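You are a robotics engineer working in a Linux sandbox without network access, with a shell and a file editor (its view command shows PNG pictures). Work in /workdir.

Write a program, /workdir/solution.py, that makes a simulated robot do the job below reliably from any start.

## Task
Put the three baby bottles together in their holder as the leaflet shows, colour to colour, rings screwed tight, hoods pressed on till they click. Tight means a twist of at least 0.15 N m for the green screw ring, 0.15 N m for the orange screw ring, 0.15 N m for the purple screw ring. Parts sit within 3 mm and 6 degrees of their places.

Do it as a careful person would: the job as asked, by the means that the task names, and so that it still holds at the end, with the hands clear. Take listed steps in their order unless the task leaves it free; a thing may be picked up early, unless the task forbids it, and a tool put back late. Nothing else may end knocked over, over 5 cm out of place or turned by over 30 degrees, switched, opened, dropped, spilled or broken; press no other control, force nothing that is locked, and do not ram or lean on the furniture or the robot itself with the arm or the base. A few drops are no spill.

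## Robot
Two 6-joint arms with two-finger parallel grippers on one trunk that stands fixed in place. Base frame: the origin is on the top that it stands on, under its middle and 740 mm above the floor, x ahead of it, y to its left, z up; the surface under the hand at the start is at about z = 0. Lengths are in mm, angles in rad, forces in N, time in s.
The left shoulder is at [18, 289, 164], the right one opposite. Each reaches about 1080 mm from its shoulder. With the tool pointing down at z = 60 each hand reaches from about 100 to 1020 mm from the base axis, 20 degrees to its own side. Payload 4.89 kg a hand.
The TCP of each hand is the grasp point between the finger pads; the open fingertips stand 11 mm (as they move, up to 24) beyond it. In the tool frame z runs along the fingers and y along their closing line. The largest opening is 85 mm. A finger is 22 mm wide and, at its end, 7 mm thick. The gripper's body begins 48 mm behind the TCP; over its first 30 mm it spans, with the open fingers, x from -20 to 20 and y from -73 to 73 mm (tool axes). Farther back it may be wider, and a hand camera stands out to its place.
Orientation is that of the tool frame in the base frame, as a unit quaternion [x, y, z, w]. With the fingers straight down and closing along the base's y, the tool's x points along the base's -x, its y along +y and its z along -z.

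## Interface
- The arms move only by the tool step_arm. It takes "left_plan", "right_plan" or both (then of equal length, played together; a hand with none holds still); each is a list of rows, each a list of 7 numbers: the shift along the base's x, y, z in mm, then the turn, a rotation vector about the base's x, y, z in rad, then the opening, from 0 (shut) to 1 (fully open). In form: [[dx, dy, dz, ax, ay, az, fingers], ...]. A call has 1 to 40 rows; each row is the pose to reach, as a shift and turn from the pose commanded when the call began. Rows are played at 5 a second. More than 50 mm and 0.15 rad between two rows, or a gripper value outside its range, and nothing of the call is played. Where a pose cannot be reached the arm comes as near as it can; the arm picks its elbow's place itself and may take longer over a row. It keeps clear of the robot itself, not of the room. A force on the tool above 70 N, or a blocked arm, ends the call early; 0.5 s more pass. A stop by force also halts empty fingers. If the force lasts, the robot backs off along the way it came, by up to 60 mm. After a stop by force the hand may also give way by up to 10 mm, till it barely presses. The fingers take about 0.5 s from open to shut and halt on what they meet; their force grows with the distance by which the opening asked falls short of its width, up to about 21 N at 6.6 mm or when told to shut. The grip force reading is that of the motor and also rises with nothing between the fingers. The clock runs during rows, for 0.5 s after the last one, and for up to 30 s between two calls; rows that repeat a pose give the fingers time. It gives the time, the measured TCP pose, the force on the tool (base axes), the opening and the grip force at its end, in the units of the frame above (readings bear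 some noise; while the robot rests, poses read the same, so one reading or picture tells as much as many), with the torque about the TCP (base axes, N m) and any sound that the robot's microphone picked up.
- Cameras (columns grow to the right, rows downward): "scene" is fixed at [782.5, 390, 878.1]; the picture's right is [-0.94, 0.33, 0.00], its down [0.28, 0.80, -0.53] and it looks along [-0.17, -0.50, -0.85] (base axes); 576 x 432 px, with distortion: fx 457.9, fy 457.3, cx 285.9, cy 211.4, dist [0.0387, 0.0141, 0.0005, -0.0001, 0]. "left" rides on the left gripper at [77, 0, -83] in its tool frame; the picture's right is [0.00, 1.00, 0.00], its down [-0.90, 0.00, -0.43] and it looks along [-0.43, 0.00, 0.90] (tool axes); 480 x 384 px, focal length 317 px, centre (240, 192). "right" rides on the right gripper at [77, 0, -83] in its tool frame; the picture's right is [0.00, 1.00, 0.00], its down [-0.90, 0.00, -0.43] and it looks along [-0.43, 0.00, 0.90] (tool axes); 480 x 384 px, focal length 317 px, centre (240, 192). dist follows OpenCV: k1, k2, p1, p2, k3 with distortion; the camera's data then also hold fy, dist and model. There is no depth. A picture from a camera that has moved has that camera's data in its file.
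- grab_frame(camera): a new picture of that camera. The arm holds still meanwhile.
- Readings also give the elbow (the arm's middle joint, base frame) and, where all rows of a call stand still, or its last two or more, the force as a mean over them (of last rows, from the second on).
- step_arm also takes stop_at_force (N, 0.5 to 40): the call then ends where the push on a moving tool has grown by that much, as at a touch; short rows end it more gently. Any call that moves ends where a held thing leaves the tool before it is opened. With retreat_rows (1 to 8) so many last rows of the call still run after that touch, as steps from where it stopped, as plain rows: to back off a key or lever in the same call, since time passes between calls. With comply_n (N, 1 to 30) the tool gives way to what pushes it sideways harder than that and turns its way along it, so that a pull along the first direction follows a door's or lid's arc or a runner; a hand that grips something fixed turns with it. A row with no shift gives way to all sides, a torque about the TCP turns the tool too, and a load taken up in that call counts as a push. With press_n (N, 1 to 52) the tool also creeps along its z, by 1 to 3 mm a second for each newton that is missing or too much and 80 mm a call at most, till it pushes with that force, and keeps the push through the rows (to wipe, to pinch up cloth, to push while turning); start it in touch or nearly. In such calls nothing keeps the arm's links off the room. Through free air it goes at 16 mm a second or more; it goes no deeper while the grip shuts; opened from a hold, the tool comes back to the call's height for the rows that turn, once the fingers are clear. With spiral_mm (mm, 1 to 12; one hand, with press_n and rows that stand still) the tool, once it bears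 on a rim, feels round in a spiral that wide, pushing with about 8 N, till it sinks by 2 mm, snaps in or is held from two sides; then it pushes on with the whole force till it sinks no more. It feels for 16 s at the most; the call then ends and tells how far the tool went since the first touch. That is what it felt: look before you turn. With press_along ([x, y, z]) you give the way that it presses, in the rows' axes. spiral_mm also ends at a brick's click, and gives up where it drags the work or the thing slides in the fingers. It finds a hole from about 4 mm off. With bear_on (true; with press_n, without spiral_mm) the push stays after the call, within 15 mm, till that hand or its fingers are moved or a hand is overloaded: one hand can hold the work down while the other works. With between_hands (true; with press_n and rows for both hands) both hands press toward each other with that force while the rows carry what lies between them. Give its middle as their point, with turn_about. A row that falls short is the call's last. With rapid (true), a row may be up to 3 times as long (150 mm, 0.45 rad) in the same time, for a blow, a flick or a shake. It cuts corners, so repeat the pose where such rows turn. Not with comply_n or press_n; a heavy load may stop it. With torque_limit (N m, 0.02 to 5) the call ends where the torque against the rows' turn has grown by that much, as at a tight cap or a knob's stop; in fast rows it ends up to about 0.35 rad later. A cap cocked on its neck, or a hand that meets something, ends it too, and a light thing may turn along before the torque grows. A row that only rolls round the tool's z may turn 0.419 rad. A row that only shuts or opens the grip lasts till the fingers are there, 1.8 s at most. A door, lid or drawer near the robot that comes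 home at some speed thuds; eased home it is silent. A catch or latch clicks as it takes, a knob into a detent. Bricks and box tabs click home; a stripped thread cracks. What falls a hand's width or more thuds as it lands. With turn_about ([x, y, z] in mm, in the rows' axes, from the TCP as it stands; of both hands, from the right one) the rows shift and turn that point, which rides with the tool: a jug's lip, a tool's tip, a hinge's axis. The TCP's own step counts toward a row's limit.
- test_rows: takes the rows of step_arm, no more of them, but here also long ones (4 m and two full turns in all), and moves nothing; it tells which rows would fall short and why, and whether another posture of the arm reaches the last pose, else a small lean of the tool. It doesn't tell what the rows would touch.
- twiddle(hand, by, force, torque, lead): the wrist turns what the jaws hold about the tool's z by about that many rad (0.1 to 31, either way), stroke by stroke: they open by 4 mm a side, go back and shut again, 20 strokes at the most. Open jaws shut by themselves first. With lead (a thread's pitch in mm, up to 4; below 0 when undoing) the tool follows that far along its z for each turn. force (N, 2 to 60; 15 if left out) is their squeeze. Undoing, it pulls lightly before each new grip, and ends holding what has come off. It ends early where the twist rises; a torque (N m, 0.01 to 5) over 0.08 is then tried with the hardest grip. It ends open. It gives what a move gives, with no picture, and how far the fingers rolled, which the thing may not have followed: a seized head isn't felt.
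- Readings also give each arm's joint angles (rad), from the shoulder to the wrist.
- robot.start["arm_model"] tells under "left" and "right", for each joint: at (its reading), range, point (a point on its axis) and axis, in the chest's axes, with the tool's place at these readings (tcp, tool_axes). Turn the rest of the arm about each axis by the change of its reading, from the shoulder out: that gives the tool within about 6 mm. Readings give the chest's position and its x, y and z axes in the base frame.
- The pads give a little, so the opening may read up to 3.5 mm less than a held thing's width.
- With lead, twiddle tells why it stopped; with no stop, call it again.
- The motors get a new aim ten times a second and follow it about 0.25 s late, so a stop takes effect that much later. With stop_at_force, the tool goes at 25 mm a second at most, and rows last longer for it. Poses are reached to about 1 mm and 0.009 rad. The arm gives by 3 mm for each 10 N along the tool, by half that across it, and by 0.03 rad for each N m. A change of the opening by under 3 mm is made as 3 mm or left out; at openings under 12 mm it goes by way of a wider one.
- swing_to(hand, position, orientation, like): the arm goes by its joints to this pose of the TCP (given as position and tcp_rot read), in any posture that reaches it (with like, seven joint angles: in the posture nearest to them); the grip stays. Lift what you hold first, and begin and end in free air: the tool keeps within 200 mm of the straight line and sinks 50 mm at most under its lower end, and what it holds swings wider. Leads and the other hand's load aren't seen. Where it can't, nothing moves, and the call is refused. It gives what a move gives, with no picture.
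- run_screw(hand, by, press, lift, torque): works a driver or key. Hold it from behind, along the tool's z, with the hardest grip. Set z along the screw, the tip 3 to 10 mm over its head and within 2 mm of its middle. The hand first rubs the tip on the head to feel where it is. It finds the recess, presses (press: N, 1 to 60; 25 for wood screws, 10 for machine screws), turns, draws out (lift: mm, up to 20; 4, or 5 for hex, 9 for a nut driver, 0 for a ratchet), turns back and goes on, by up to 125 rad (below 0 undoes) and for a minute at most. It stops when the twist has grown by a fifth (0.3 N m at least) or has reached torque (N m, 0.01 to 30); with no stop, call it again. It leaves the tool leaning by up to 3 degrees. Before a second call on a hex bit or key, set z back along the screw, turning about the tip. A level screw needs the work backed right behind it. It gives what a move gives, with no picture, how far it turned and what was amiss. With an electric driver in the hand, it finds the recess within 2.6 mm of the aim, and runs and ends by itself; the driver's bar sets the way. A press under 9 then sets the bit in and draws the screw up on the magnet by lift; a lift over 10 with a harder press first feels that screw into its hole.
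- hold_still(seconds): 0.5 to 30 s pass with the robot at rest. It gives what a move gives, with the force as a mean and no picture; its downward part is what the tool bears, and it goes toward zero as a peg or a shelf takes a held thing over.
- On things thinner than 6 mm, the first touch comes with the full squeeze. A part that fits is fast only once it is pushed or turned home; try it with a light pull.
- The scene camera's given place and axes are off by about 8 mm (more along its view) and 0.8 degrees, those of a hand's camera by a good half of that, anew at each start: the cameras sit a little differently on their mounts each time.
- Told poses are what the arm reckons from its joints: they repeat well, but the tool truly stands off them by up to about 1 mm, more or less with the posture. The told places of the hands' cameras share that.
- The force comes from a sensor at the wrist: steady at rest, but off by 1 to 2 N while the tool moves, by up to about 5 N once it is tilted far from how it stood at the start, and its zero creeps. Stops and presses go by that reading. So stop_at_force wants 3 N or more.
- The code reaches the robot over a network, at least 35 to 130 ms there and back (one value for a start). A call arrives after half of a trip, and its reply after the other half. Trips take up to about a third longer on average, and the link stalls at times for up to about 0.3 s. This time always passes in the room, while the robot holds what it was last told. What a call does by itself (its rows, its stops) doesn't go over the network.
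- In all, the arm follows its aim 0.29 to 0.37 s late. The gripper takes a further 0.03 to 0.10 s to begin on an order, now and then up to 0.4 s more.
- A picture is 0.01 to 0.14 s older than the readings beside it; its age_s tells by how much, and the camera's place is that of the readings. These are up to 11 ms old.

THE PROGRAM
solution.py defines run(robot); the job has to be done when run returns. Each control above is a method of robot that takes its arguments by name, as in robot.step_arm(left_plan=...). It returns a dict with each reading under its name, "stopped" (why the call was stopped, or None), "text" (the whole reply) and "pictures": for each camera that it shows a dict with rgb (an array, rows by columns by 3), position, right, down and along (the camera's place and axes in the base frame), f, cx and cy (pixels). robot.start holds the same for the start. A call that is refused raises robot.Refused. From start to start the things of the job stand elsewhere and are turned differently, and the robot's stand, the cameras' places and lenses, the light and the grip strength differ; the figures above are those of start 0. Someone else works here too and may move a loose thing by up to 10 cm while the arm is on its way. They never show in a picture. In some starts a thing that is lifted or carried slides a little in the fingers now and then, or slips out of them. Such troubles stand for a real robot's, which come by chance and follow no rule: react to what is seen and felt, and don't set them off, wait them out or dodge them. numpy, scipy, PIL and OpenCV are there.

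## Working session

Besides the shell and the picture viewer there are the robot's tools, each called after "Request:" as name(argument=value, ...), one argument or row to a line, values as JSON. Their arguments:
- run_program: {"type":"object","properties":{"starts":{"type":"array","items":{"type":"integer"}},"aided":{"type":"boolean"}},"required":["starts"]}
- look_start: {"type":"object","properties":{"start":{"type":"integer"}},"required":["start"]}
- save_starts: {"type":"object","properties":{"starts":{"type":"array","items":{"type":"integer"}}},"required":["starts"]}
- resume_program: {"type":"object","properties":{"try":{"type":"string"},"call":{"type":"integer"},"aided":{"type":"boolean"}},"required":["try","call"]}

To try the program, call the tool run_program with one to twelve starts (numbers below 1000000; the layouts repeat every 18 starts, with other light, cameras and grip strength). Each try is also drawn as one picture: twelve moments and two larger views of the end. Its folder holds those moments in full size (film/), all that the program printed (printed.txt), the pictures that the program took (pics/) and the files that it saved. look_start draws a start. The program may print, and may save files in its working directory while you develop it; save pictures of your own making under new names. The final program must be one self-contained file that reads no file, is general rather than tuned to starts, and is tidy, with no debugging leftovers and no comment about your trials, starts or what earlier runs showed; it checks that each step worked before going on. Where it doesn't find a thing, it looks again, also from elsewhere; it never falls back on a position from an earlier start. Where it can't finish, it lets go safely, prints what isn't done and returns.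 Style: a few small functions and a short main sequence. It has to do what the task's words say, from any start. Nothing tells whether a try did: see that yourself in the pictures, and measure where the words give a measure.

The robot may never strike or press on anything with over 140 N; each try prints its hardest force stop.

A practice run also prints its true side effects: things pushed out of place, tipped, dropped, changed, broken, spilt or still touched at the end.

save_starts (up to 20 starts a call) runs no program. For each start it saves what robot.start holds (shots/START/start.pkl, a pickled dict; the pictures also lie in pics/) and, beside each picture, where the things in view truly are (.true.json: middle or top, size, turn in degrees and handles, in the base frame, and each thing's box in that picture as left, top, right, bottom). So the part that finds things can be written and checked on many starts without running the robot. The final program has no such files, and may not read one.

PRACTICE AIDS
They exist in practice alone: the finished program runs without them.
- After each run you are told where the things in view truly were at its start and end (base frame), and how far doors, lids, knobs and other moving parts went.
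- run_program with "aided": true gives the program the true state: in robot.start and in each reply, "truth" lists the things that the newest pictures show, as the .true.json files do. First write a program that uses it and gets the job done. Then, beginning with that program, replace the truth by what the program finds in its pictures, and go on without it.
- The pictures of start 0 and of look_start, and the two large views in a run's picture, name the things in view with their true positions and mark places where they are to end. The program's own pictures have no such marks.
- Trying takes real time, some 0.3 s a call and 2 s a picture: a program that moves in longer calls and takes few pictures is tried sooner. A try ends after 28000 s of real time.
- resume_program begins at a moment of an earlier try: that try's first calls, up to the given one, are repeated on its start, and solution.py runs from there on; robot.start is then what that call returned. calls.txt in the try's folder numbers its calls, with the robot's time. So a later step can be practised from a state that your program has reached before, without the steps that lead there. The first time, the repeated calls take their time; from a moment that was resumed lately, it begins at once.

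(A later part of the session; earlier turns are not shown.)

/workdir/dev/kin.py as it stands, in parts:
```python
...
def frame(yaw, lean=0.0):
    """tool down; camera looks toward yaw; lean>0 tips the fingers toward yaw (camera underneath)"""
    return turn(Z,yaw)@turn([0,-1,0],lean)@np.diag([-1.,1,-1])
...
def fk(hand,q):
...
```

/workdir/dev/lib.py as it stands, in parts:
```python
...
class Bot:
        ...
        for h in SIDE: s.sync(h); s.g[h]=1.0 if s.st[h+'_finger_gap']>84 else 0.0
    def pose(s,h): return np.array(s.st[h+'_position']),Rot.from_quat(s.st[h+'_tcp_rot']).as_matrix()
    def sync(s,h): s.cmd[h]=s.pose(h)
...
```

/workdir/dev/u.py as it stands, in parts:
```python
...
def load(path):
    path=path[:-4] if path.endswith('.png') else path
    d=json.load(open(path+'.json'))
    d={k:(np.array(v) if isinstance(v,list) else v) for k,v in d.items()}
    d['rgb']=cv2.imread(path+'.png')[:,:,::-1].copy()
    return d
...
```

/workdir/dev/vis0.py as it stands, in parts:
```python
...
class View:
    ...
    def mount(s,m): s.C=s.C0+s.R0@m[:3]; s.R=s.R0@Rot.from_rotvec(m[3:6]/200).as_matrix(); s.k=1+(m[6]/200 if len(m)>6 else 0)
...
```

View /workdir/tmp/a.png

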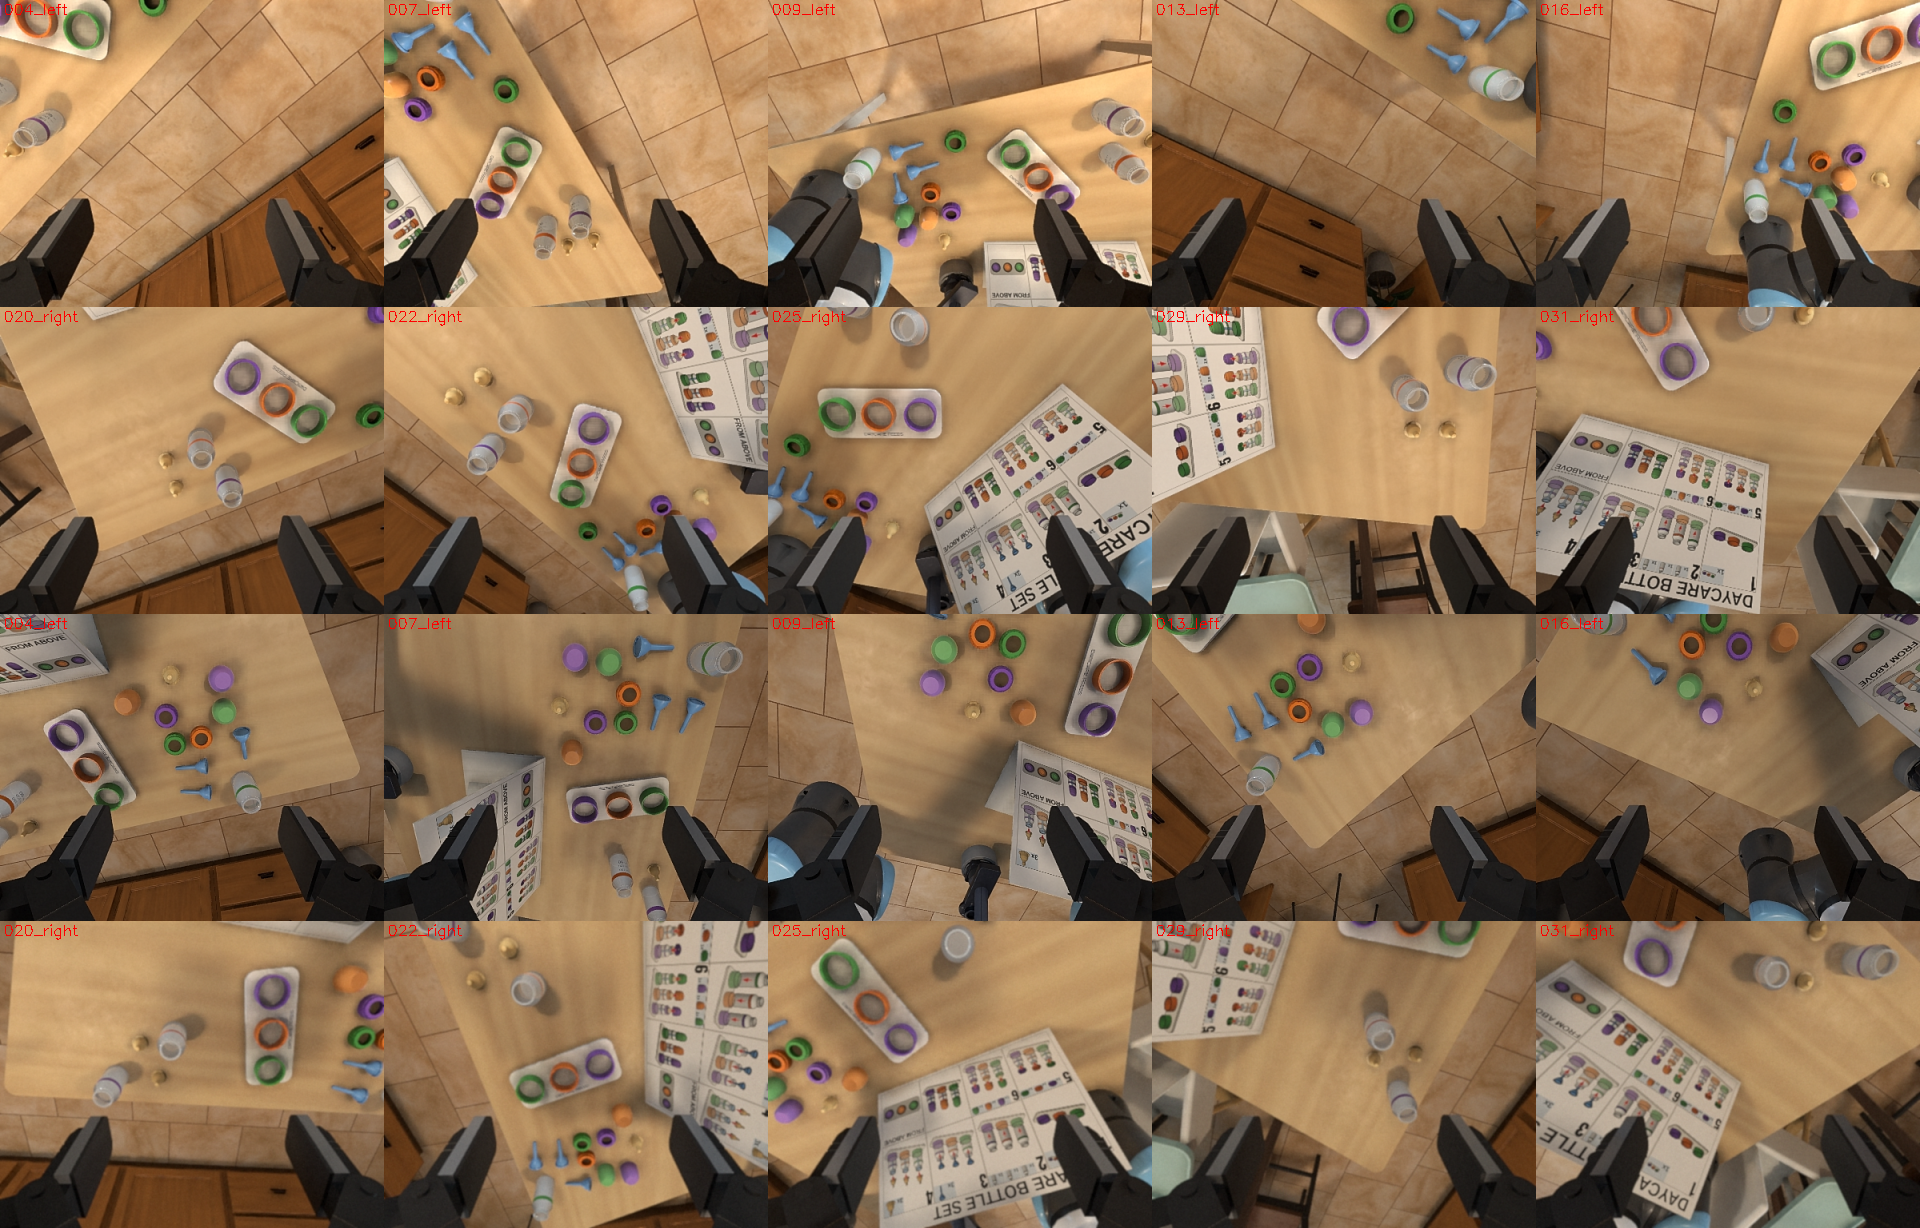

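```bash
mkdir -p /workdir/dev/src; cd /workdir/dev/src; cat > a_geometry.py <<'E'
"""Puts three baby bottles together in their holder.

Every part is a solid of revolution. Its outline serves both to find it in the
pictures of the hand cameras and to plan moves that keep clear of it.
Lengths are in mm, angles in rad, forces in N, twists in N m.
"""
import itertools

import cv2
import numpy as np
from scipy.spatial.transform import Rotation

X, Y, Z = np.eye(3)
COLOURS = ("green", "orange", "purple")


class Trouble(Exception):
    """A step did not go as planned."""


# ---------------------------------------------------------------- geometry

def unit(v):
    return v / np.linalg.norm(v, axis=-1, keepdims=True)


def turn(rotation_vector):
    return Rotation.from_rotvec(rotation_vector).as_matrix()


def turn_between(start, end):
    return Rotation.from_matrix(end @ start.T).as_rotvec()


def tool_axes(yaw, lean=0.0):
    """Fingers down and tipped by `lean` toward `yaw`, the way that the camera looks."""
    return turn(np.multiply.outer(yaw, Z)) @ turn(-lean * Y) @ np.diag([-1.0, 1.0, -1.0])


def axes_along(axis):
    """A frame with z along `axis` and y level."""
    return turn(np.arctan2(axis[1], axis[0]) * Z) @ turn(np.arccos(np.clip(axis[2], -1, 1)) * Y)


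def level_grid(reach, step):
    line = np.arange(-reach, reach + step / 2, step)
    return np.array([(x, y, 0.0) for x in line for y in line])


class Shape:
    """An outline in the x-z plane, swept round z or, with half_width, along y."""
    CELL, BORDER = 0.5, 100.0

    def __init__(self, outline, creases=(), half_width=None):
        self.outline, self.creases, self.half_width = np.array(outline, float), creases, half_width
        self.radius, self.height = np.abs(self.outline).max(0)
        self.size = np.linalg.norm([self.radius, half_width or 0, self.height / 2])
        sections = [self.outline] if half_width else [self.outline, self.outline * [-1, 1]]
        self.corner = self.outline.min(0) - self.BORDER
        cells = ((self.outline.max(0) + self.BORDER - self.corner) / self.CELL).astype(int)
        solid = np.zeros(cells[::-1], np.uint8)
        for section in sections:
            cv2.fillPoly(solid, [np.int32((section - self.corner) / self.CELL * 8)], 1, shift=3)
        outside, inside = (cv2.distanceTransform(m, cv2.DIST_L2, 0) for m in (1 - solid, solid))
        self.field = (outside - np.maximum(inside - 1, 0)) * self.CELL

    def distance(self, points):
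        x, y, z = np.moveaxis(points, -1, 0)
        across = x if self.half_width else np.hypot(x, y)
        row, column = (np.clip((value - low) / self.CELL + 0.5, 0, n - 1).astype(int) for value, low, n
                       in zip((z, across), self.corner[::-1], self.field.shape))
        flat = self.field[row, column]
        if not self.half_width:
            return flat
        beyond = np.abs(y) - self.half_width
        return np.where(beyond > 0, np.hypot(beyond, np.maximum(flat, 0)), flat)

    def surface(self, step):
        """Points on the swept outline."""
        rings = []
        for a, b in zip(self.outline, self.outline[1:]):
            for r, z in np.linspace(a, b, int(np.linalg.norm(b - a) / step) + 1, endpoint=False):
                angle = np.linspace(0, 2 * np.pi, int(2 * np.pi * r / step) + 1, endpoint=False)
                rings.append(np.column_stack([r * np.cos(angle), r * np.sin(angle), z + 0 * angle]))
        return np.vstack(rings)

    def contour(self, eye, step):
        """Points of the rims and creases that face `eye`, and the ways that lead off the solid."""
        run = np.diff(self.outline, axis=0)
        normal = unit(run[:, ::-1] * [1, -1])
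        far, bearing = np.hypot(*eye[:2]), np.arctan2(eye[1], eye[0])
        rows = []
        for i, (r, z) in enumerate(self.outline[:-1]):
            angle = np.linspace(0, 2 * np.pi, int(2 * np.pi * r / step) + 1, endpoint=False)
            if i:
                before, after = (n[0] * (far * np.cos(angle - bearing) - r) + n[1] * (eye[2] - z) > 0
                                 for n in normal[i - 1:i + 1])
                shown = before | after if i in self.creases else before != after
                rows += [(a, r, z, *(normal[i - 1] + normal[i]), 0, 1, 0) for a in angle[shown]]
            touch = r * normal[i, 0] - normal[i, 1] * (eye[2] - z)
            if abs(touch) < abs(normal[i, 0]) * far:
                count = int(np.linalg.norm(run[i]) / step) + 1
                aside = np.arccos(touch / normal[i, 0] / far)
                rows += [(bearing + side * aside, *(self.outline[i] + run[i] * (k + 0.5) / count),
                          *normal[i], run[i, 0], 0, run[i, 1]) for k in range(count) for side in (1, -1)]
        angle, r, z, out_r, out_z, *tangent = np.array(rows).T
        spin = Rotation.from_rotvec(np.outer(angle, Z))
        points = spin.apply(np.column_stack([r, 0 * r, z]))
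        outward = spin.apply(np.column_stack([out_r, 0 * r, out_z]))
        return points, off_edge(points, spin.apply(np.column_stack(tangent)), outward, eye)


class Board(Shape):
    """A leaning sheet on a stand; the first side of its outline is the sheet."""

    def contour(self, eye, step):
        foot, top = (np.array([x, 0, z]) for x, z in self.outline[:2])
        half = self.half_width * Y
        corners = np.array([foot - half, foot + half, top + half, top - half])
        sides = np.roll(corners, -1, 0) - corners
        along = np.arange(0.05, 0.96, step / 100)[:, None, None]
        points = (corners + along * sides).reshape(-1, 3)
        return points, off_edge(points, np.tile(sides, (len(along), 1)), points - corners.mean(0), eye)


def off_edge(points, tangents, outward, eye):
    """Directions across an edge and across the line of sight, on the side of `outward`."""
    across = unit(np.cross(tangents, eye - points))
    return across * np.where((across * outward).sum(1, keepdims=True) < 0, -1, 1)


SHAPES = {
    "bottle": Shape([(0, 0), (24.9, 0), (27, 3), (27, 70), (27, 81), (27, 82.5), (18.9, 95), (18.75, 110),
                     (15.75, 110), (15.75, 94), (0, 94)], creases=(3, 7, 8)),
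    "vent": Shape([(0, 0), (3.4, 0), (4.6, 2), (5, 47), (15.2, 62), (15.2, 69.5), (18.4, 69.7), (18.4, 74),
                   (15, 74), (14, 71.5), (0, 71.5)], creases=(7,)),
    "teat": Shape([(0, 0), (13, 0), (13.4, 2.2), (18.4, 2.3), (18.4, 5), (13.9, 5), (14, 15.6), (11.4, 23),
                   (5.4, 29), (5, 41), (4, 43.7), (0, 44)], creases=(4,)),
    "ring": Shape([(20.3, 18.6), (20.3, 0), (24.5, 0), (24.5, 16), (21.2, 16), (21.2, 22), (14.2, 22),
                   (14.2, 18.6), (20.3, 18.6)], creases=(3, 5, 6)),
    "hood": Shape([(0, 44), (14, 44), (20, 35), (21.5, 0), (24.6, 0), (24.7, 16), (23.6, 26), (22.1, 35.3),
                   (19.8, 41.3), (15.1, 46), (0, 46)], creases=(9,)),
    "socket": Shape([(27.55, 0), (31.9, 0), (31.9, 26), (27.55, 26), (27.55, 0)], creases=(1, 2, 3)),
    "plate": Shape([(-125, 0), (125, 0), (125, 12), (-125, 12)], half_width=56),
    "leaflet": Board([(75, 0), (-75, 259), (-78, 257), (-40, 185), (-113, 0)], half_width=211),
}


class Thing:
    """A shape at a place: `origin` is the middle of its foot and the columns of `axes` are its x, y, z."""

    def __init__(self, kind, colour, origin=0 * Z, axes=np.eye(3)):
        self.kind, self.colour, self.shape = kind, colour, SHAPES[kind]
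        self.origin, self.axes = np.array(origin, float), axes

    def at(self, origin, axes=None):
        return Thing(self.kind, self.colour, origin, self.axes if axes is None else axes)

    @property
    def middle(self):
        return self.world(self.shape.height / 2 * Z)

    @property
    def tilt(self):
        return np.arccos(np.clip(unit(self.axes[:, 2])[2], -1, 1))

    def world(self, points):
        return points @ self.axes.T + self.origin

    def local(self, points):
        return (points - self.origin) @ np.linalg.inv(self.axes).T

    def distance(self, points):
        return self.shape.distance(self.local(points))


def clearance(points, things, limit=90.0):
    """Each point's distance from the nearest of the things, up to `limit`."""
    nearest = np.full(points.shape[:-1], limit)
    for thing in things:
        near = ((points - thing.middle) ** 2).sum(-1) < (thing.shape.size + limit) ** 2
        nearest[near] = np.minimum(nearest[near], thing.distance(points[near]))
    return nearest
E
cat > b_arm.py <<'E'


# ---------------------------------------------------------------- arm and gripper

SIDE = {"left": 1, "right": -1}
JOINT_LOW = np.array([-2.9, -1.5, 0.25, -1.1, 0.35, -3.0])
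JOINT_HIGH = np.array([2.9, 1.9, 2.82, 4.7, 2.8, 3.0])
UPPER_ARM, FOREARM, WRIST_OFFSET, WRIST, TOOL = 425.0, 392.0, 134.0, 100.0, 242.0


def base_of(hand):
    return np.array([60.0, 420.0 * SIDE[hand], 164.0])


def heading(angle):
    return np.stack([np.cos(angle), np.sin(angle), 0 * angle], -1)


def forward(hand, joints):
    """TCP, tool axes and links (start, end, radius) for joint angles, also for many at once."""
    side = SIDE[hand]
    q = np.moveaxis(joints, -1, 0)[..., None]
    ahead = heading(-side * q[0, ..., 0])
    inward = -side * np.cross(Z, ahead)
    shoulder = base_of(hand) + 0 * ahead
    elbow = shoulder + UPPER_ARM * (np.sin(q[1]) * ahead + np.cos(q[1]) * Z)
    wrist = elbow + FOREARM * (np.sin(q[1] + q[2]) * ahead + np.cos(q[1] + q[2]) * Z)
    pitch = q[1] + q[2] - q[3]
    link = np.cos(pitch) * ahead - np.sin(pitch) * Z
    knuckle = wrist + WRIST_OFFSET * inward
    flange = knuckle + WRIST * link
    z = np.cos(q[4]) * inward - side * np.sin(q[4]) * np.cross(inward, link)
    x = -np.cos(q[5]) * link + side * np.sin(q[5]) * np.cross(z, link)
    links = [(shoulder, shoulder + 150 * inward, 60), (shoulder + 138 * inward, elbow + 138 * inward, 54),
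             (elbow + 150 * inward, elbow, 60), (elbow, wrist, 44), (wrist - 20 * inward, knuckle, 44),
             (knuckle - 30 * link, flange, 44), (flange - 30 * z, flange + 125 * z, 42)]
    return flange + TOOL * z, np.stack([x, np.cross(z, x), z], -1), links


def inverse(hand, tcp, axes):
    """Joint angles for tool poses, with the elbow up; nan where a pose is out of reach."""
    side, x, z = SIDE[hand], axes[..., 0], axes[..., 2]
    flange = tcp - TOOL * z - base_of(hand)
    with np.errstate(invalid="ignore"):
        swing = np.arctan2(flange[..., 1], flange[..., 0]) + side * np.arcsin(
            WRIST_OFFSET / np.hypot(flange[..., 0], flange[..., 1]))
        ahead = heading(swing)
        left = np.cross(Z, ahead)
        link = unit(np.cross(z, left))
        wrist = flange - WRIST * link
        out, up = (wrist * ahead).sum(-1), wrist[..., 2]
        elbow = np.arccos((out ** 2 + up ** 2 - UPPER_ARM ** 2 - FOREARM ** 2) / (2 * UPPER_ARM * FOREARM))
        lift = np.arctan2(out, up) - np.arctan2(FOREARM * np.sin(elbow), UPPER_ARM + FOREARM * np.cos(elbow))
        pitch = (lift + elbow + np.arctan2(link[..., 2], (link * ahead).sum(-1)) + 1.3) % (2 * np.pi) - 1.3
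        roll = side * np.arctan2((x * np.cross(z, link)).sum(-1), -(x * link).sum(-1))
        return np.stack([-side * swing, lift, elbow, pitch, np.arccos(-side * (z * left).sum(-1)), roll], -1)


def within_limits(joints):
    return np.all((joints > JOINT_LOW) & (joints < JOINT_HIGH), -1)


def fingertip(gap):
    """How far the fingertips stand beyond the TCP."""
    return np.sqrt(57.15 ** 2 - (gap / 2 - 5.7) ** 2) - 32.95


def gripper_boxes(gap):
    """The gripper and its camera as boxes (low corner, high corner) in the tool frame."""
    tip, half = fingertip(gap), gap / 2
    finger = np.array([[(-11, half, tip - 6), (11, half + 7.5, tip)],
                       [(-11, half, tip - 38), (11, half + 13, tip - 6)],
                       [(-15, half, tip - 58), (15, half + 33, tip - 36)],
                       [(-19, 0, -110), (19, 73, -47)]])
    body = [[(-56, -30, -130), (38, 30, -76)], [(38, -25, -120), (102, 25, -72)]]
    return np.concatenate([finger, np.sort(finger * [1, -1, 1], axis=1), body])


def box_points(low, high):
    """Points on the faces of a box, the denser the smaller it is."""
    step = 6 + np.median(high - low) / 6
    grid = np.array(list(itertools.product(*(np.linspace(a, b, int((b - a) / step) + 2) for a, b in zip(low, high)))))
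    return grid[((grid == low) | (grid == high)).any(1)]
E
cat > c_vision.py <<'E'


# ---------------------------------------------------------------- pictures

# Each paint is a stretch in log(red / green), log(blue / green), taken from the table's colour, and a width.
PAINTS = {"green": ((-0.42, -0.08), (-0.8, -0.45), 0.09), "orange": ((0.22, -0.25), (0.5, -0.7), 0.07),
          "purple": ((0.05, 0.6), (0.3, 1.0), 0.1), "blue": ((-0.36, 0.44), (-0.55, 0.58), 0.06),
          "white": ((-0.12, 0.2), (-0.2, 0.32), 0.05), "amber": ((0.0, -0.1), (0.06, -0.22), 0.03),
          "wood": ((-0.02, 0.04), (0.04, -0.02), 0.03)}
PLAIN = {"bottle": "white", "leaflet": "white", "vent": "blue", "teat": "amber"}


def sample(image, pixels):
    flat = pixels.reshape(-1, 2).astype(np.float32)
    rows = np.pad(flat, ((0, -len(flat) % 512 + 512), (0, 0))).reshape(-1, 512, 2)
    values = cv2.remap(image, rows, None, cv2.INTER_LINEAR).reshape(-1, *image.shape[2:])
    return values[:len(flat)].reshape(pixels.shape[:-1] + image.shape[2:])


def blur(image, sigma):
    return cv2.GaussianBlur(image, (0, 0), sigma)


def chroma(rgb):
    logs = np.log(blur(rgb.astype(np.float32), 0.7) + 8)
    return logs[..., ::2] - logs[..., 1:2]


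def table_chroma(pictures):
    """The commonest colour near that of light wood."""
    values = np.concatenate([chroma(p["rgb"])[::4, ::4].reshape(-1, 2) for p in pictures])
    wood = np.array([0.21, -0.34])
    for width in (0.15, 0.1, 0.07, 0.05, 0.04):
        wood = np.median(values[np.linalg.norm(values - wood, axis=1) < width], 0)
    return wood


def paint_maps(rgb, wood):
    """For each paint, how likely each pixel is to show it."""
    values, odds = chroma(rgb) - wood, {}
    for name, (start, end, width) in PAINTS.items():
        run, offset = np.subtract(end, start), values - start
        offset -= np.clip(offset @ run / (run @ run), 0, 1)[..., None] * run
        odds[name] = (1 + (offset ** 2).sum(-1) / width ** 2) ** -3
    total = sum(odds.values())
    return {name: (value / total).astype(np.float32) for name, value in odds.items()}


def grain_map(lab):
    """The direction of the edge at each pixel as a doubled angle, weighted by its strength."""
    dx, dy = (cv2.Sobel(lab, cv2.CV_32F, *order, scale=1 / 8) for order in ((1, 0), (0, 1)))
    xx, xy, yy = (blur((a * b).sum(-1), 0.8) for a, b in ((dx, dx), (dx, dy), (dy, dy)))
    return np.dstack([xx - yy, 2 * xy]) / (xx + yy + 2.0)[..., None]


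class View:
    """A picture of a hand's camera. `mount` corrects the camera's told place and is shared by its views."""

    def __init__(self, picture, mount, wood, tcp, axes, gap):
        self.mount, self.focal = mount, picture["f"]
        self.centre = np.array([picture["cx"], picture["cy"]]) - 0.5
        self.told_eye = np.array(picture["position"])
        self.told_axes = np.column_stack([picture[k] for k in ("right", "down", "along")])
        self.lab = blur(cv2.cvtColor(picture["rgb"].astype(np.float32) / 255, cv2.COLOR_RGB2Lab), 0.7)
        self.paint, self.grain = paint_maps(picture["rgb"], wood), grain_map(self.lab)
        self.free = self.beside_fingers(tcp, axes, gap)

    @property
    def eye(self):
        return self.told_eye + self.told_axes @ self.mount[:3]

    def project(self, points):
        seen = (points - self.eye) @ (self.told_axes @ turn(self.mount[3:] / 200))
        return self.centre + self.focal * seen[..., :2] / np.maximum(seen[..., 2:], 1.0)

    def beside_fingers(self, tcp, axes, gap):
        """1 where neither a finger nor the picture's edge is near."""
        fingers = np.zeros(self.lab.shape[:2], np.uint8)
        for low, high in gripper_boxes(gap)[:8]:
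            corners = np.array(list(itertools.product(*zip(low, high)))) @ axes.T + tcp
            cv2.fillConvexPoly(fingers, cv2.convexHull(np.int32(self.project(corners))), 1)
        dark = (self.lab[..., 0] < 50) & (np.hypot(self.lab[..., 1], self.lab[..., 2]) < 12)
        fingers |= cv2.dilate(fingers, np.ones((41, 41))) & cv2.morphologyEx(
            np.uint8(dark), cv2.MORPH_OPEN, np.ones((5, 5)))
        return np.pad(1 - cv2.dilate(fingers, np.ones((7, 7)))[3:-3, 3:-3], 3).astype(np.float32)

    def contour(self, thing, others=()):
        """The thing's unhidden contour: points in its frame, ways off it, and which lie on its silhouette."""
        step = max(np.linalg.norm(self.eye - thing.middle) / self.focal * 2.5, 1.5)
        points, across = thing.shape.contour(thing.local(self.eye), step)
        sight = unit(thing.local(self.eye) - points)[:, None] * np.arange(1, 2 * thing.shape.size, 1.5)[:, None]
        shown = thing.shape.distance(points[:, None] + sight).min(1) > -0.4
        beside = (points + 1.5 * across)[:, None]
        outer = thing.shape.distance(np.concatenate([beside + sight, beside - sight], 1)).min(1) > 0
        shown &= self.reaches(thing.world(points), others)
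        return points[shown], across[shown], outer[shown]

    def reaches(self, points, things):
        """Whether the lines of sight to the points miss all the things."""
        sight, free = unit(self.eye - points), np.ones(len(points), bool)
        for thing in things:
            along = ((thing.middle - points) * sight).sum(1, keepdims=True)
            near = np.linalg.norm(points + along * sight - thing.middle, axis=1) < thing.shape.size
            steps = np.maximum(along[near] + np.linspace(-1, 1, 60) * thing.shape.size, 2.0)
            free[near] &= thing.distance(points[near, None] + steps[..., None] * sight[near, None]).min(1) > 0
        return free

    def pixels(self, thing, points, across):
        """Contour points in the picture, with their outward normals there."""
        pixels = self.project(thing.world(points))
        along = unit(np.cross(across, points - thing.local(self.eye)))
        normals = unit(self.project(thing.world(points + 0.1 * along)) - pixels)[:, ::-1] * [1, -1]
        outward = self.project(thing.world(points + 0.1 * across)) - pixels
        return pixels, normals * np.sign((normals * outward).sum(1, keepdims=True))

    def shows(self, point):
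        return sample(self.free, self.project(point))
E
cd /workdir; cat > dev/build.sh <<'E'
#!/bin/bash
cat /workdir/dev/src/[a-z]_*.py > /workdir/dev/sol.py
E
chmod +x dev/build.sh; dev/build.sh
cat > dev/data.py <<'E'
import sys, pickle, glob, numpy as np, cv2
sys.path.insert(0,'/workdir/dev')
from sol import *
np.set_printoptions(precision=2,suppress=True,linewidth=200)
KIND={'banded':'bottle','vent':'vent','teat':'teat','ring':'ring','hood':'hood'}
def things_of(truth):
    out=[]
    for t in truth:
        n=t['name']; c=np.array(t['centre'],float)
        col=n.split()[0] if n.split()[0] in COLOURS else None
        if 'holder' in n:
            A=turn(np.radians(t['yaw'])*Z)
            for i,k in enumerate(COLOURS): out.append(Thing('socket',k,c*[1,1,0]+A@[(i-1)*84,4,12],A))
            continue
        k=[v for key,v in KIND.items() if key in n][0]
        th=Thing(k,col,c-SHAPES[k].height/2*Z); th.truth=t; out.append(th)
    return out
def survey(s):
    D=pickle.load(open(glob.glob(f'/workdir/runs/01[45]_start{s}/survey.pkl')[0],'rb'))
    mounts={h:np.zeros(6) for h in SIDE}
    wood={h:table_chroma([d['pic'] for d in D if d['hand']==h]) for h in SIDE}
    V=[]
    for d in D:
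        v=View(d['pic'],mounts[d['hand']],wood[d['hand']],*d['pose'],d['gap']); v.rgb=d['pic']['rgb']; v.hand=d['hand']; V.append(v)
    T={(t['name'],tuple(t['centre'])):t for d in D for t in d['truth']}
    return V,things_of(T.values()),wood
STARTS=[18,19,20,21,22,23,24,25,26,27,30,34]
PAL={'green':(0,200,0),'orange':(0,120,255),'purple':(200,0,160),'blue':(255,160,60),'white':(255,255,255),'amber':(0,255,255),'wood':(60,60,60)}
def paintpic(v): return (sum(v.paint[k][...,None]*np.array(c) for k,c in PAL.items())*(0.3+0.7*v.free[...,None])).astype(np.uint8)
def grid(ims,cols):
    ims=list(ims)
    while len(ims)%cols: ims.append(ims[0]*0)
    return np.vstack([np.hstack(ims[i:i+cols]) for i in range(0,len(ims),cols)])
def overlay(v,things,others=(),sc=1):
    im=cv2.resize(v.rgb[:,:,::-1],None,fx=sc,fy=sc,interpolation=cv2.INTER_CUBIC)
    for t in things:
        p,a,o=v.contour(t,[x for x in others if x is not t])
        if not len(p): continue
        px=v.project(t.world(p))
        for q,oo,f in zip((px+.5)*sc-.5,o,sample(v.free,px)):
            if f>.5: cv2.circle(im,(int(round(q[0])),int(round(q[1]))),0 if sc<2 else 1,(0,0,255) if oo else (255,0,0),-1)
    return im
E
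cat > tmp/t.py <<'E'
import sys; sys.path.insert(0,'/workdir/dev')
from data import *
import kin
q=np.array([.3,.2,1.5,1.2,1.3,.7])
for h in SIDE:
    p,R,_=forward(h,q); print(p-kin.fk(h,q)[0],np.abs(R-kin.fk(h,q)[1]).max(),inverse(h,p,R))
ims=[]
for s in STARTS:
    V,T,wood=survey(s); print(s,wood)
    ims+=[cv2.resize(paintpic(V[i]),None,fx=.66,fy=.66) for i in (1,6)]
cv2.imwrite('tmp/a.png',grid(ims,6))
E
python tmp/t.py
```

```text
[0. 0. 0.] 0.0 [0.3 0.2 1.5 1.2 1.3 0.7]
[ 0. -0.  0.] 0.0 [0.3 0.2 1.5 1.2 1.3 0.7]
18 {'left': array([ 0.23, -0.36], dtype=float32), 'right': array([ 0.22, -0.37], dtype=float32)}
19 {'left': array([ 0.21, -0.34], dtype=float32), 'right': array([ 0.18, -0.33], dtype=float32)}
20 {'left': array([ 0.22, -0.32], dtype=float32), 'right': array([ 0.23, -0.35], dtype=float32)}
21 {'left': array([ 0.22, -0.36], dtype=float32), 'right': array([ 0.25, -0.39], dtype=float32)}
22 {'left': array([ 0.23, -0.35], dtype=float32), 'right': array([ 0.18, -0.33], dtype=float32)}
23 {'left': array([ 0.21, -0.36], dtype=float32), 'right': array([ 0.25, -0.39], dtype=float32)}
24 {'left': array([ 0.2 , -0.37], dtype=float32), 'right': array([ 0.18, -0.36], dtype=float32)}
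25 {'left': array([ 0.21, -0.32], dtype=float32), 'right': array([ 0.23, -0.35], dtype=float32)}
26 {'left': array([ 0.23, -0.37], dtype=float32), 'right': array([ 0.22, -0.39], dtype=float32)}
27 {'left': array([ 0.25, -0.37], dtype=float32), 'right': array([ 0.23, -0.36], dtype=float32)}
30 {'left': array([ 0.24, -0.3 ], dtype=float32), 'right': array([ 0.23, -0.38], dtype=float32)}
34 {'left': array([ 0.23, -0.32], dtype=float32), 'right': array([ 0.16, -0.3 ], dtype=float32)}
```

View /workdir/tmp/a.png

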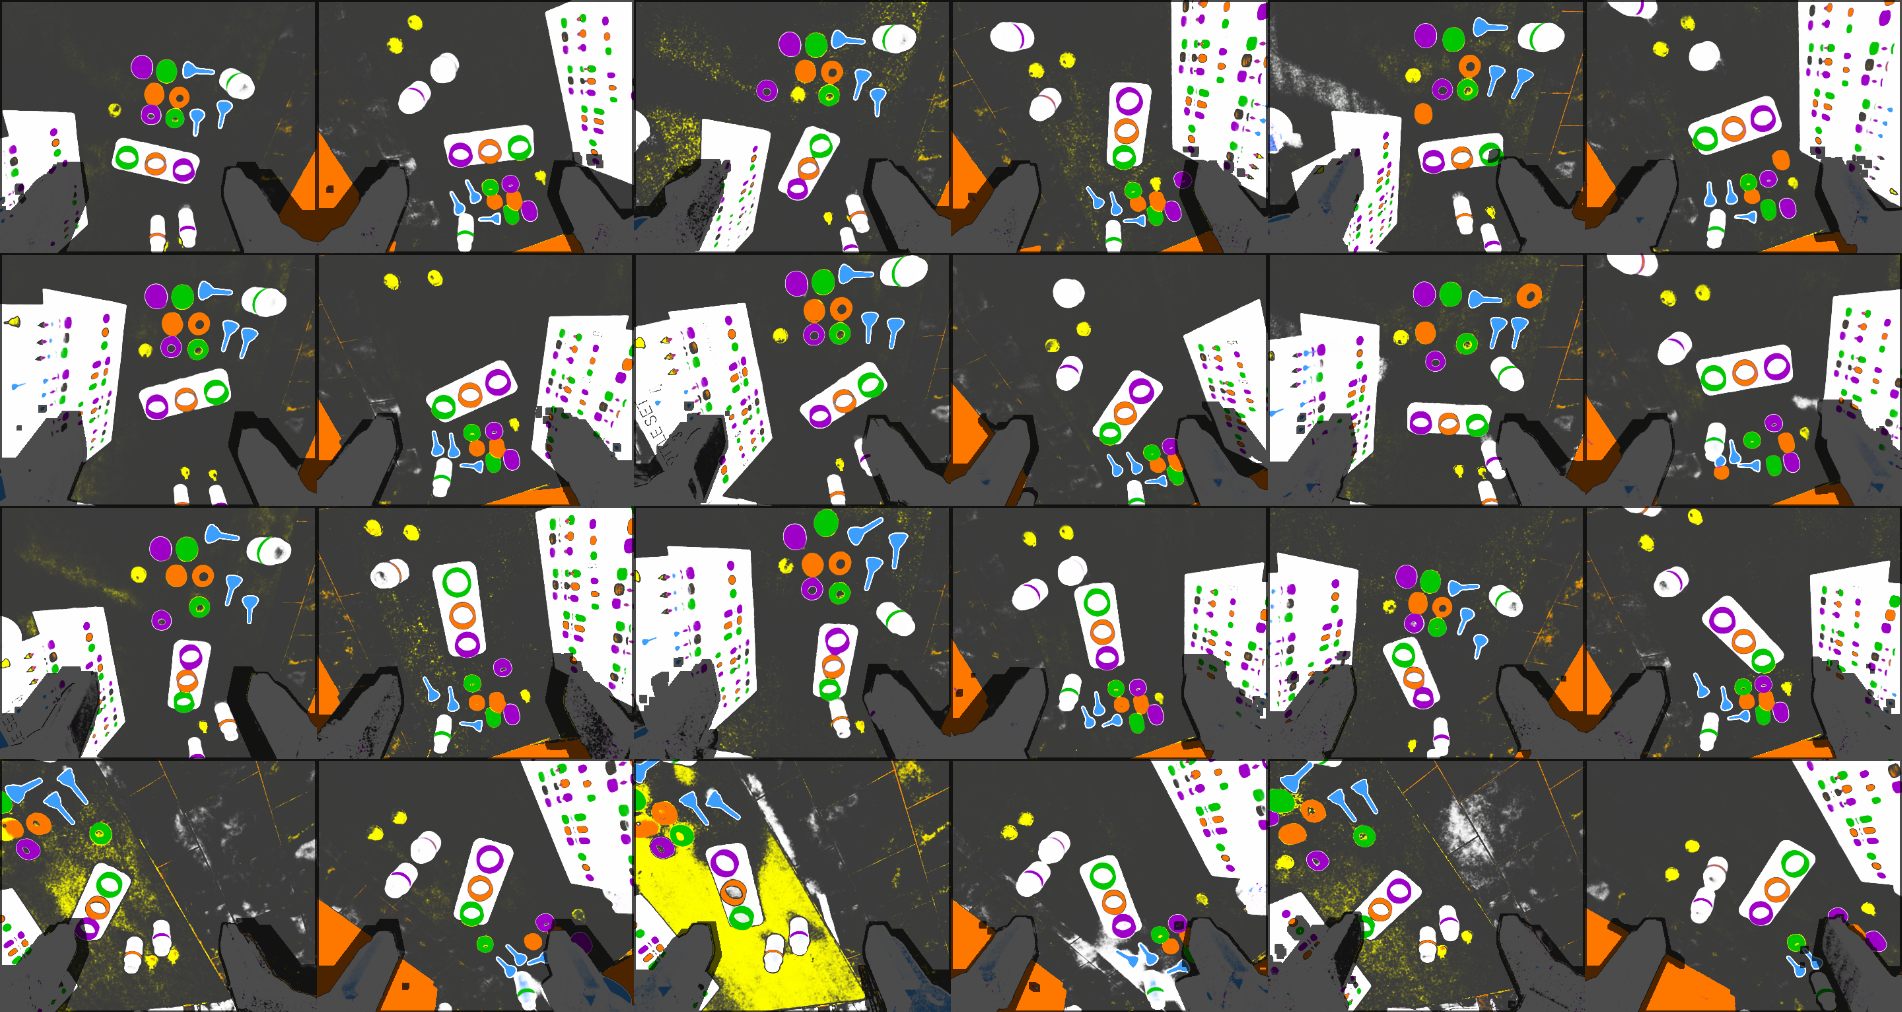

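```bash
cd /workdir/dev/src; python - <<'E'
s=open('c_vision.py').read()
a=s.index('def table_chroma'); b=s.index('def paint_maps')
s=s[:a]+'''def table_chroma(pictures):
    """The commonest wood-like colour on the top just ahead of the robot."""
    points, values = level_grid(200, 5) + 280 * X, []
    for picture in pictures:
        seen = (points - picture["position"]) @ np.column_stack([picture[k] for k in ("right", "down", "along")])
        pixels = picture["f"] * seen[:, :2] / np.maximum(seen[:, 2:], 1) + [picture["cx"], picture["cy"]]
        values.append(sample(chroma(picture["rgb"]), pixels))
    values, wood = np.concatenate(values), np.array([0.21, -0.34])
    for width in (0.15, 0.1, 0.07, 0.05, 0.04):
        wood = np.median(values[np.linalg.norm(values - wood, axis=1) < width], 0)
    return wood


'''+s[b:]
s=s.replace('''    def shows(self, point):
        return sample(self.free, self.project(point))
''','''    def unexplained(self, things):
        """1 where the picture shows neither fingers nor any of the things."""
        free = self.free.copy()
        for thing in things:
            cv2.fillConvexPoly(free, cv2.convexHull(np.int32(self.project(thing.world(thing.shape.skin)))), 0)
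        return free
''')
open('c_vision.py','w').write(s)
s=open('a_geometry.py').read()
s=s.replace('''        self.field = (outside - np.maximum(inside - 1, 0)) * self.CELL
''','''        self.field = (outside - np.maximum(inside - 1, 0)) * self.CELL
        self.skin = self.surface(9.0)
''')
s=s.replace('''        """Points on the swept outline."""
''','''        """Points on the swept outline."""
        if self.half_width:
            return np.array([(x, y, z) for x, z in self.outline for y in (-self.half_width, self.half_width)])
''')
s=s.replace('''    @property
    def tilt(self):''','''    @property
    def paint(self):
        return {"bottle": "white", "leaflet": "white", "vent": "blue", "teat": "amber"}.get(self.kind, self.colour)

    @property
    def tilt(self):''')
open('a_geometry.py','w').write(s)
s=open('c_vision.py').read()
s=s.replace('PLAIN = {"bottle": "white", "leaflet": "white", "vent": "blue", "teat": "amber"}\n','')
open('c_vision.py','w').write(s)
E
cat > d_find.py <<'E'


# ---------------------------------------------------------------- finding things

REST_TILTS = {"bottle": (0, 90, 180), "vent": (79, 180), "teat": (0, 110), "ring": (0, 90, 180),
              "hood": (0, 90, 180)}
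ON_TABLE = (20, 20, 0.01, 0.01, 0.01, 20)


def support(views, thing, others, shifts=np.zeros((1, 3)), margin=2.0):
    """How well edges and colours bear out the thing at each of the shifts: 0 not at all, 1 wholly."""
    total, count = np.zeros(len(shifts)), np.full(len(shifts), 15.0)
    for view in views:
        if not sample(view.free, view.project(thing.world(thing.shape.skin))).any():
            continue
        points, across, outer = view.contour(thing, others)
        normals = view.pixels(thing, points, across)[1]
        pixels = view.project(thing.world(points) + shifts[:, None])
        doubled = np.column_stack([normals[:, 0] ** 2 - normals[:, 1] ** 2, 2 * normals.prod(1)])
        edge = (sample(view.grain, pixels) * doubled).sum(-1)
        inside, outside = (sample(view.paint[thing.paint], pixels + way * margin * normals) for way in (-1, 1))
        seen = sample(view.free, pixels)
        total += (seen * (edge + inside - outer * outside)).sum(1) / 2
        count += seen.sum(1)
    return total / count


def edge_matches(view, thing, others, reach):
    """For each contour point, the picture's edge within `reach` pixels: (points, pixels, normals, weights)."""
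    points, across, outer = view.contour(thing, others)
    pixels, normals = view.pixels(thing, points, across)
    offsets = np.arange(-reach - 1, reach + 1.01, 0.5)
    line, normal = pixels[:, None] + normals[:, None] * offsets[:, None], normals[:, None]
    lab = sum(sample(view.lab, line + k * normal[..., ::-1] * [1, -1]) for k in (-1, 0, 1)) / 3
    slope = np.linalg.norm(lab[:, 2:] - lab[:, :-2], axis=-1)
    before, here, after = slope[:, :-2], slope[:, 1:-1], slope[:, 2:]
    inside, outside = (sample(view.paint[thing.paint], line[:, 2:-2] + way * 1.5 * normal) for way in (-1, 1))
    peak = (here > before) & (here >= after) & (here > 1.2)
    peak &= (outer[:, None] & (inside > outside + 0.25)) | ((reach < 2.5) & (inside > 0.25))
    best = np.arange(len(points)), np.argmax(peak * np.sqrt(here) * np.exp(-(offsets[2:-2] / reach) ** 2), 1)
    offset = offsets[2:-2][best[1]] + ((after - before) / np.maximum(2 * here - before - after, 1e-6))[best] / 4
    weights = peak[best] * np.minimum(here[best] / 4, 1) * (sample(view.free, line).min(1) > 0.5)
    return points, pixels + normals * offset[:, None], normals, weights


def robust_step(residuals, x, scale):
    """One Gauss-Newton step with Cauchy weights; the unknowns are in units of their prior spread."""
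    r = residuals(x)
    slopes = np.column_stack([(residuals(x + 0.001 * e) - r) / 0.001 for e in np.eye(len(x))])
    step = 0 * x
    for _ in range(12):
        weighted = slopes.T / (1 + ((r + slopes @ step) / scale) ** 2)
        step = -np.linalg.solve(weighted @ slopes + np.eye(len(x)), weighted @ r + x)
    return x + step


def refine(views, things, others, spread, frame=np.eye(3), reaches=(5, 3, 2, 1.5, 1.5), mount_spread=0.0):
    """Moves the things as one body till their contours lie on the edges in the views.

    `spread` is how far they may be off: shifts along and turns about the axes of `frame` (mm, degrees), and
    perhaps a squeeze along its y (per cent). With `mount_spread` the views' camera is corrected as well.
    """
    spread = np.pad(spread, (0, 7 - len(spread)))
    pivot, mount = np.mean([t.middle for t in things], 0), views[0].mount
    first_mount = mount.copy()

    def moved(x):
        change = x[:7] * spread
        mount[:] = first_mount + mount_spread * x[7:]
        warp = frame @ turn(np.radians(change[3:6])) @ np.diag([1, 1 + change[6] / 100, 1]) @ frame.T
        return [t.at(pivot + frame @ change[:3] + warp @ (t.origin - pivot), warp @ t.axes) for t in things]

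    def residuals(x):
        now = moved(x)
        return np.concatenate([weights * ((view.project(now[i].world(points)) - pixels) * normals).sum(1)
                               for view, i, (points, pixels, normals, weights) in matches])

    x = np.zeros(13)
    for reach in reaches:
        body = moved(x)
        matches = [(view, i, edge_matches(view, t, [*others, *body[:i], *body[i + 1:]], reach))
                   for view in views for i, t in enumerate(body)]
        x = robust_step(residuals, x, reach / 4)
    return moved(x)


def likely_spots(views, thing, known, count):
    """Places where the views agree that the thing's paint shows and no known thing accounts for it."""
    points = level_grid(720, 6) + [350, 0, thing.middle[2]]
    total, seen = 0.0, 1.0
    for view in views:
        free, pixels = view.unexplained(known), view.project(points)
        total, seen = total + sample(view.paint[thing.paint] * free, pixels), seen + sample(free, pixels)
    side = int(np.sqrt(len(points)))
    heat = blur((total / seen).reshape(side, side), thing.shape.size / 18).ravel()
    spots = []
    while len(spots) < count and heat.max() > 0.08:
        spots.append(points[heat.argmax()])
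        heat[np.linalg.norm(points - spots[-1], axis=1) < thing.shape.size] = 0
    return spots


def resting(thing, tilts):
    """The thing on the table in each way that it can rest there."""
    for tilt in tilts:
        for yaw in range(0, 360, 15 if tilt % 180 else 360):
            axes = turn(np.radians(yaw) * Z) @ turn(np.radians(tilt) * Y)
            r, z = thing.shape.outline.T
            yield thing.at(-(z * axes[2, 2] - r * abs(axes[2, 0])).min() * Z, axes)


def search(views, poses, known, spots, reach=24, step=4):
    """The best (support, thing) at each spot, over the poses and the level shifts within `reach`."""
    shifts, found = level_grid(reach, step), []
    for spot in spots:
        near = sorted((v for v in views if sample(v.free, v.project(spot))), key=lambda v: np.linalg.norm(v.eye - spot))
        tries = []
        for pose in poses:
            thing = pose.at(pose.origin + (spot - pose.middle) * [1, 1, 0])
            scores = support(near[:4], thing, known, shifts, step / 2)
            tries.append((scores.max(), thing.at(thing.origin + shifts[scores.argmax()])))
        for _, thing in sorted(tries, key=lambda t: -t[0])[:2 if near else 0]:
            thing = refine(near, [thing], known, ON_TABLE, reaches=(step * 1.2, 3, 2))[0]
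            if clearance(thing.world(thing.shape.skin), known).min() > -8:
                found.append((support(near, thing, known)[0], thing))
    return sorted(found, key=lambda f: -f[0])
E
cd /workdir; dev/build.sh; cat > tmp/t.py <<'E'
import sys,time; sys.path.insert(0,'/workdir/dev')
from data import *
for s in map(int,sys.argv[1:]):
    V,T,wood=survey(s); known=[]; t0=time.time(); print('start',s)
    def rep(f,n=1):
        out=[]
        for sc,th in f[:5]:
            c=[t for t in T if t.kind==th.kind and (t.colour==th.colour or th.colour is None)]
            d=min([np.linalg.norm((t.middle-th.middle)[:2]) for t in c] or [0]); out.append(f'{sc:.2f}/{d:.0f}/{np.degrees(th.tilt):.0f}')
        print('  ',th.kind,th.colour,' '.join(out),f'{time.time()-t0:.0f}s')
    L=Thing('leaflet',None)
    f=search(V,[L.at(0*Z,turn(np.radians(a)*Z)) for a in range(0,360,6)],known,likely_spots(V,L,known,1),reach=120,step=12); rep(f); known.append(f[0][1]); print('   ',f[0][1].origin,np.degrees(np.arctan2(*f[0][1].axes[1::-1,0])))
    for c in COLOURS:
        S=Thing('socket',c,12*Z); f=search(V,[S],known,likely_spots(V,S,known,4)); rep(f); known.append(f[0][1])
    a,b=known[1].origin,known[3].origin; known.append(Thing('plate',None,(a+b)/2*[1,1,0],turn(np.arctan2(*(b-a)[1::-1])*Z)))
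    for k,cols in (('bottle',[None]*3),('hood',COLOURS),('ring',COLOURS),('vent',[None]*3),('teat',[None]*3)):
        for c in cols:
            P=list(resting(Thing(k,c),REST_TILTS[k][:1])); f=search(V,P,known,likely_spots(V,P[0],known,1 if k=='vent' else 4)); rep(f); known.append(f[0][1])
    cv2.imwrite(f'tmp/s{s}.png',grid([overlay(v,known[:4]+known[5:],known) for v in V],4))
    pickle.dump([(t.kind,t.colour,t.origin,t.axes) for t in known],open(f'tmp/known{s}.pkl','wb'))
E
python tmp/t.py 27
```

```text
start 27
   leaflet None 0.73/0/0 0.73/0/0 2s
    [ 194.33 -219.21    0.  ] 33.17031897434488
   socket green 0.89/2/0 0.89/2/0 0.35/320/0 0.32/137/0 3s
   socket orange 0.26/624/0 0.25/242/0 0.23/609/0 0.22/622/0 3s
   socket purple 0.89/1/0 0.89/1/0 0.34/404/0 0.21/253/0 3s
   bottle None 0.81/2/0 0.33/409/0 0.26/435/0 0.20/454/0 4s
   bottle None 0.68/1/0 0.33/409/0 0.26/435/0 0.20/454/0 4s
   bottle None 0.76/2/0 0.33/409/0 0.26/435/0 0.20/454/0 4s
   hood green 0.74/4/0 0.71/4/0 0.60/244/0 0.60/244/0 4s
   hood orange 0.48/87/0 0.19/794/0 0.19/791/0 0.13/796/0 5s
   hood purple 0.70/7/0 0.70/7/0 0.60/149/0 0.44/149/0 5s
   ring green 0.82/2/0 0.82/2/0 0.81/2/0 0.81/2/0 5s
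   ring orange 0.46/71/0 0.28/732/0 0.28/722/0 0.24/766/0 6s
   ring purple 0.83/3/0 0.82/3/0 0.82/3/0 0.80/3/0 6s
   vent None 0.27/403/79 0.25/400/79 6s
   vent None 0.26/902/79 0.25/902/79 7s
   vent None 0.78/3/79 0.52/50/79 7s
   teat None 0.44/4/0 0.36/9/0 0.18/346/0 0.18/346/0 8s
   teat None 0.36/9/0 0.34/2/0 0.18/346/0 0.18/346/0 8s
   teat None 0.34/2/0 0.18/346/0 0.18/346/0 0.14/333/0 8s
```

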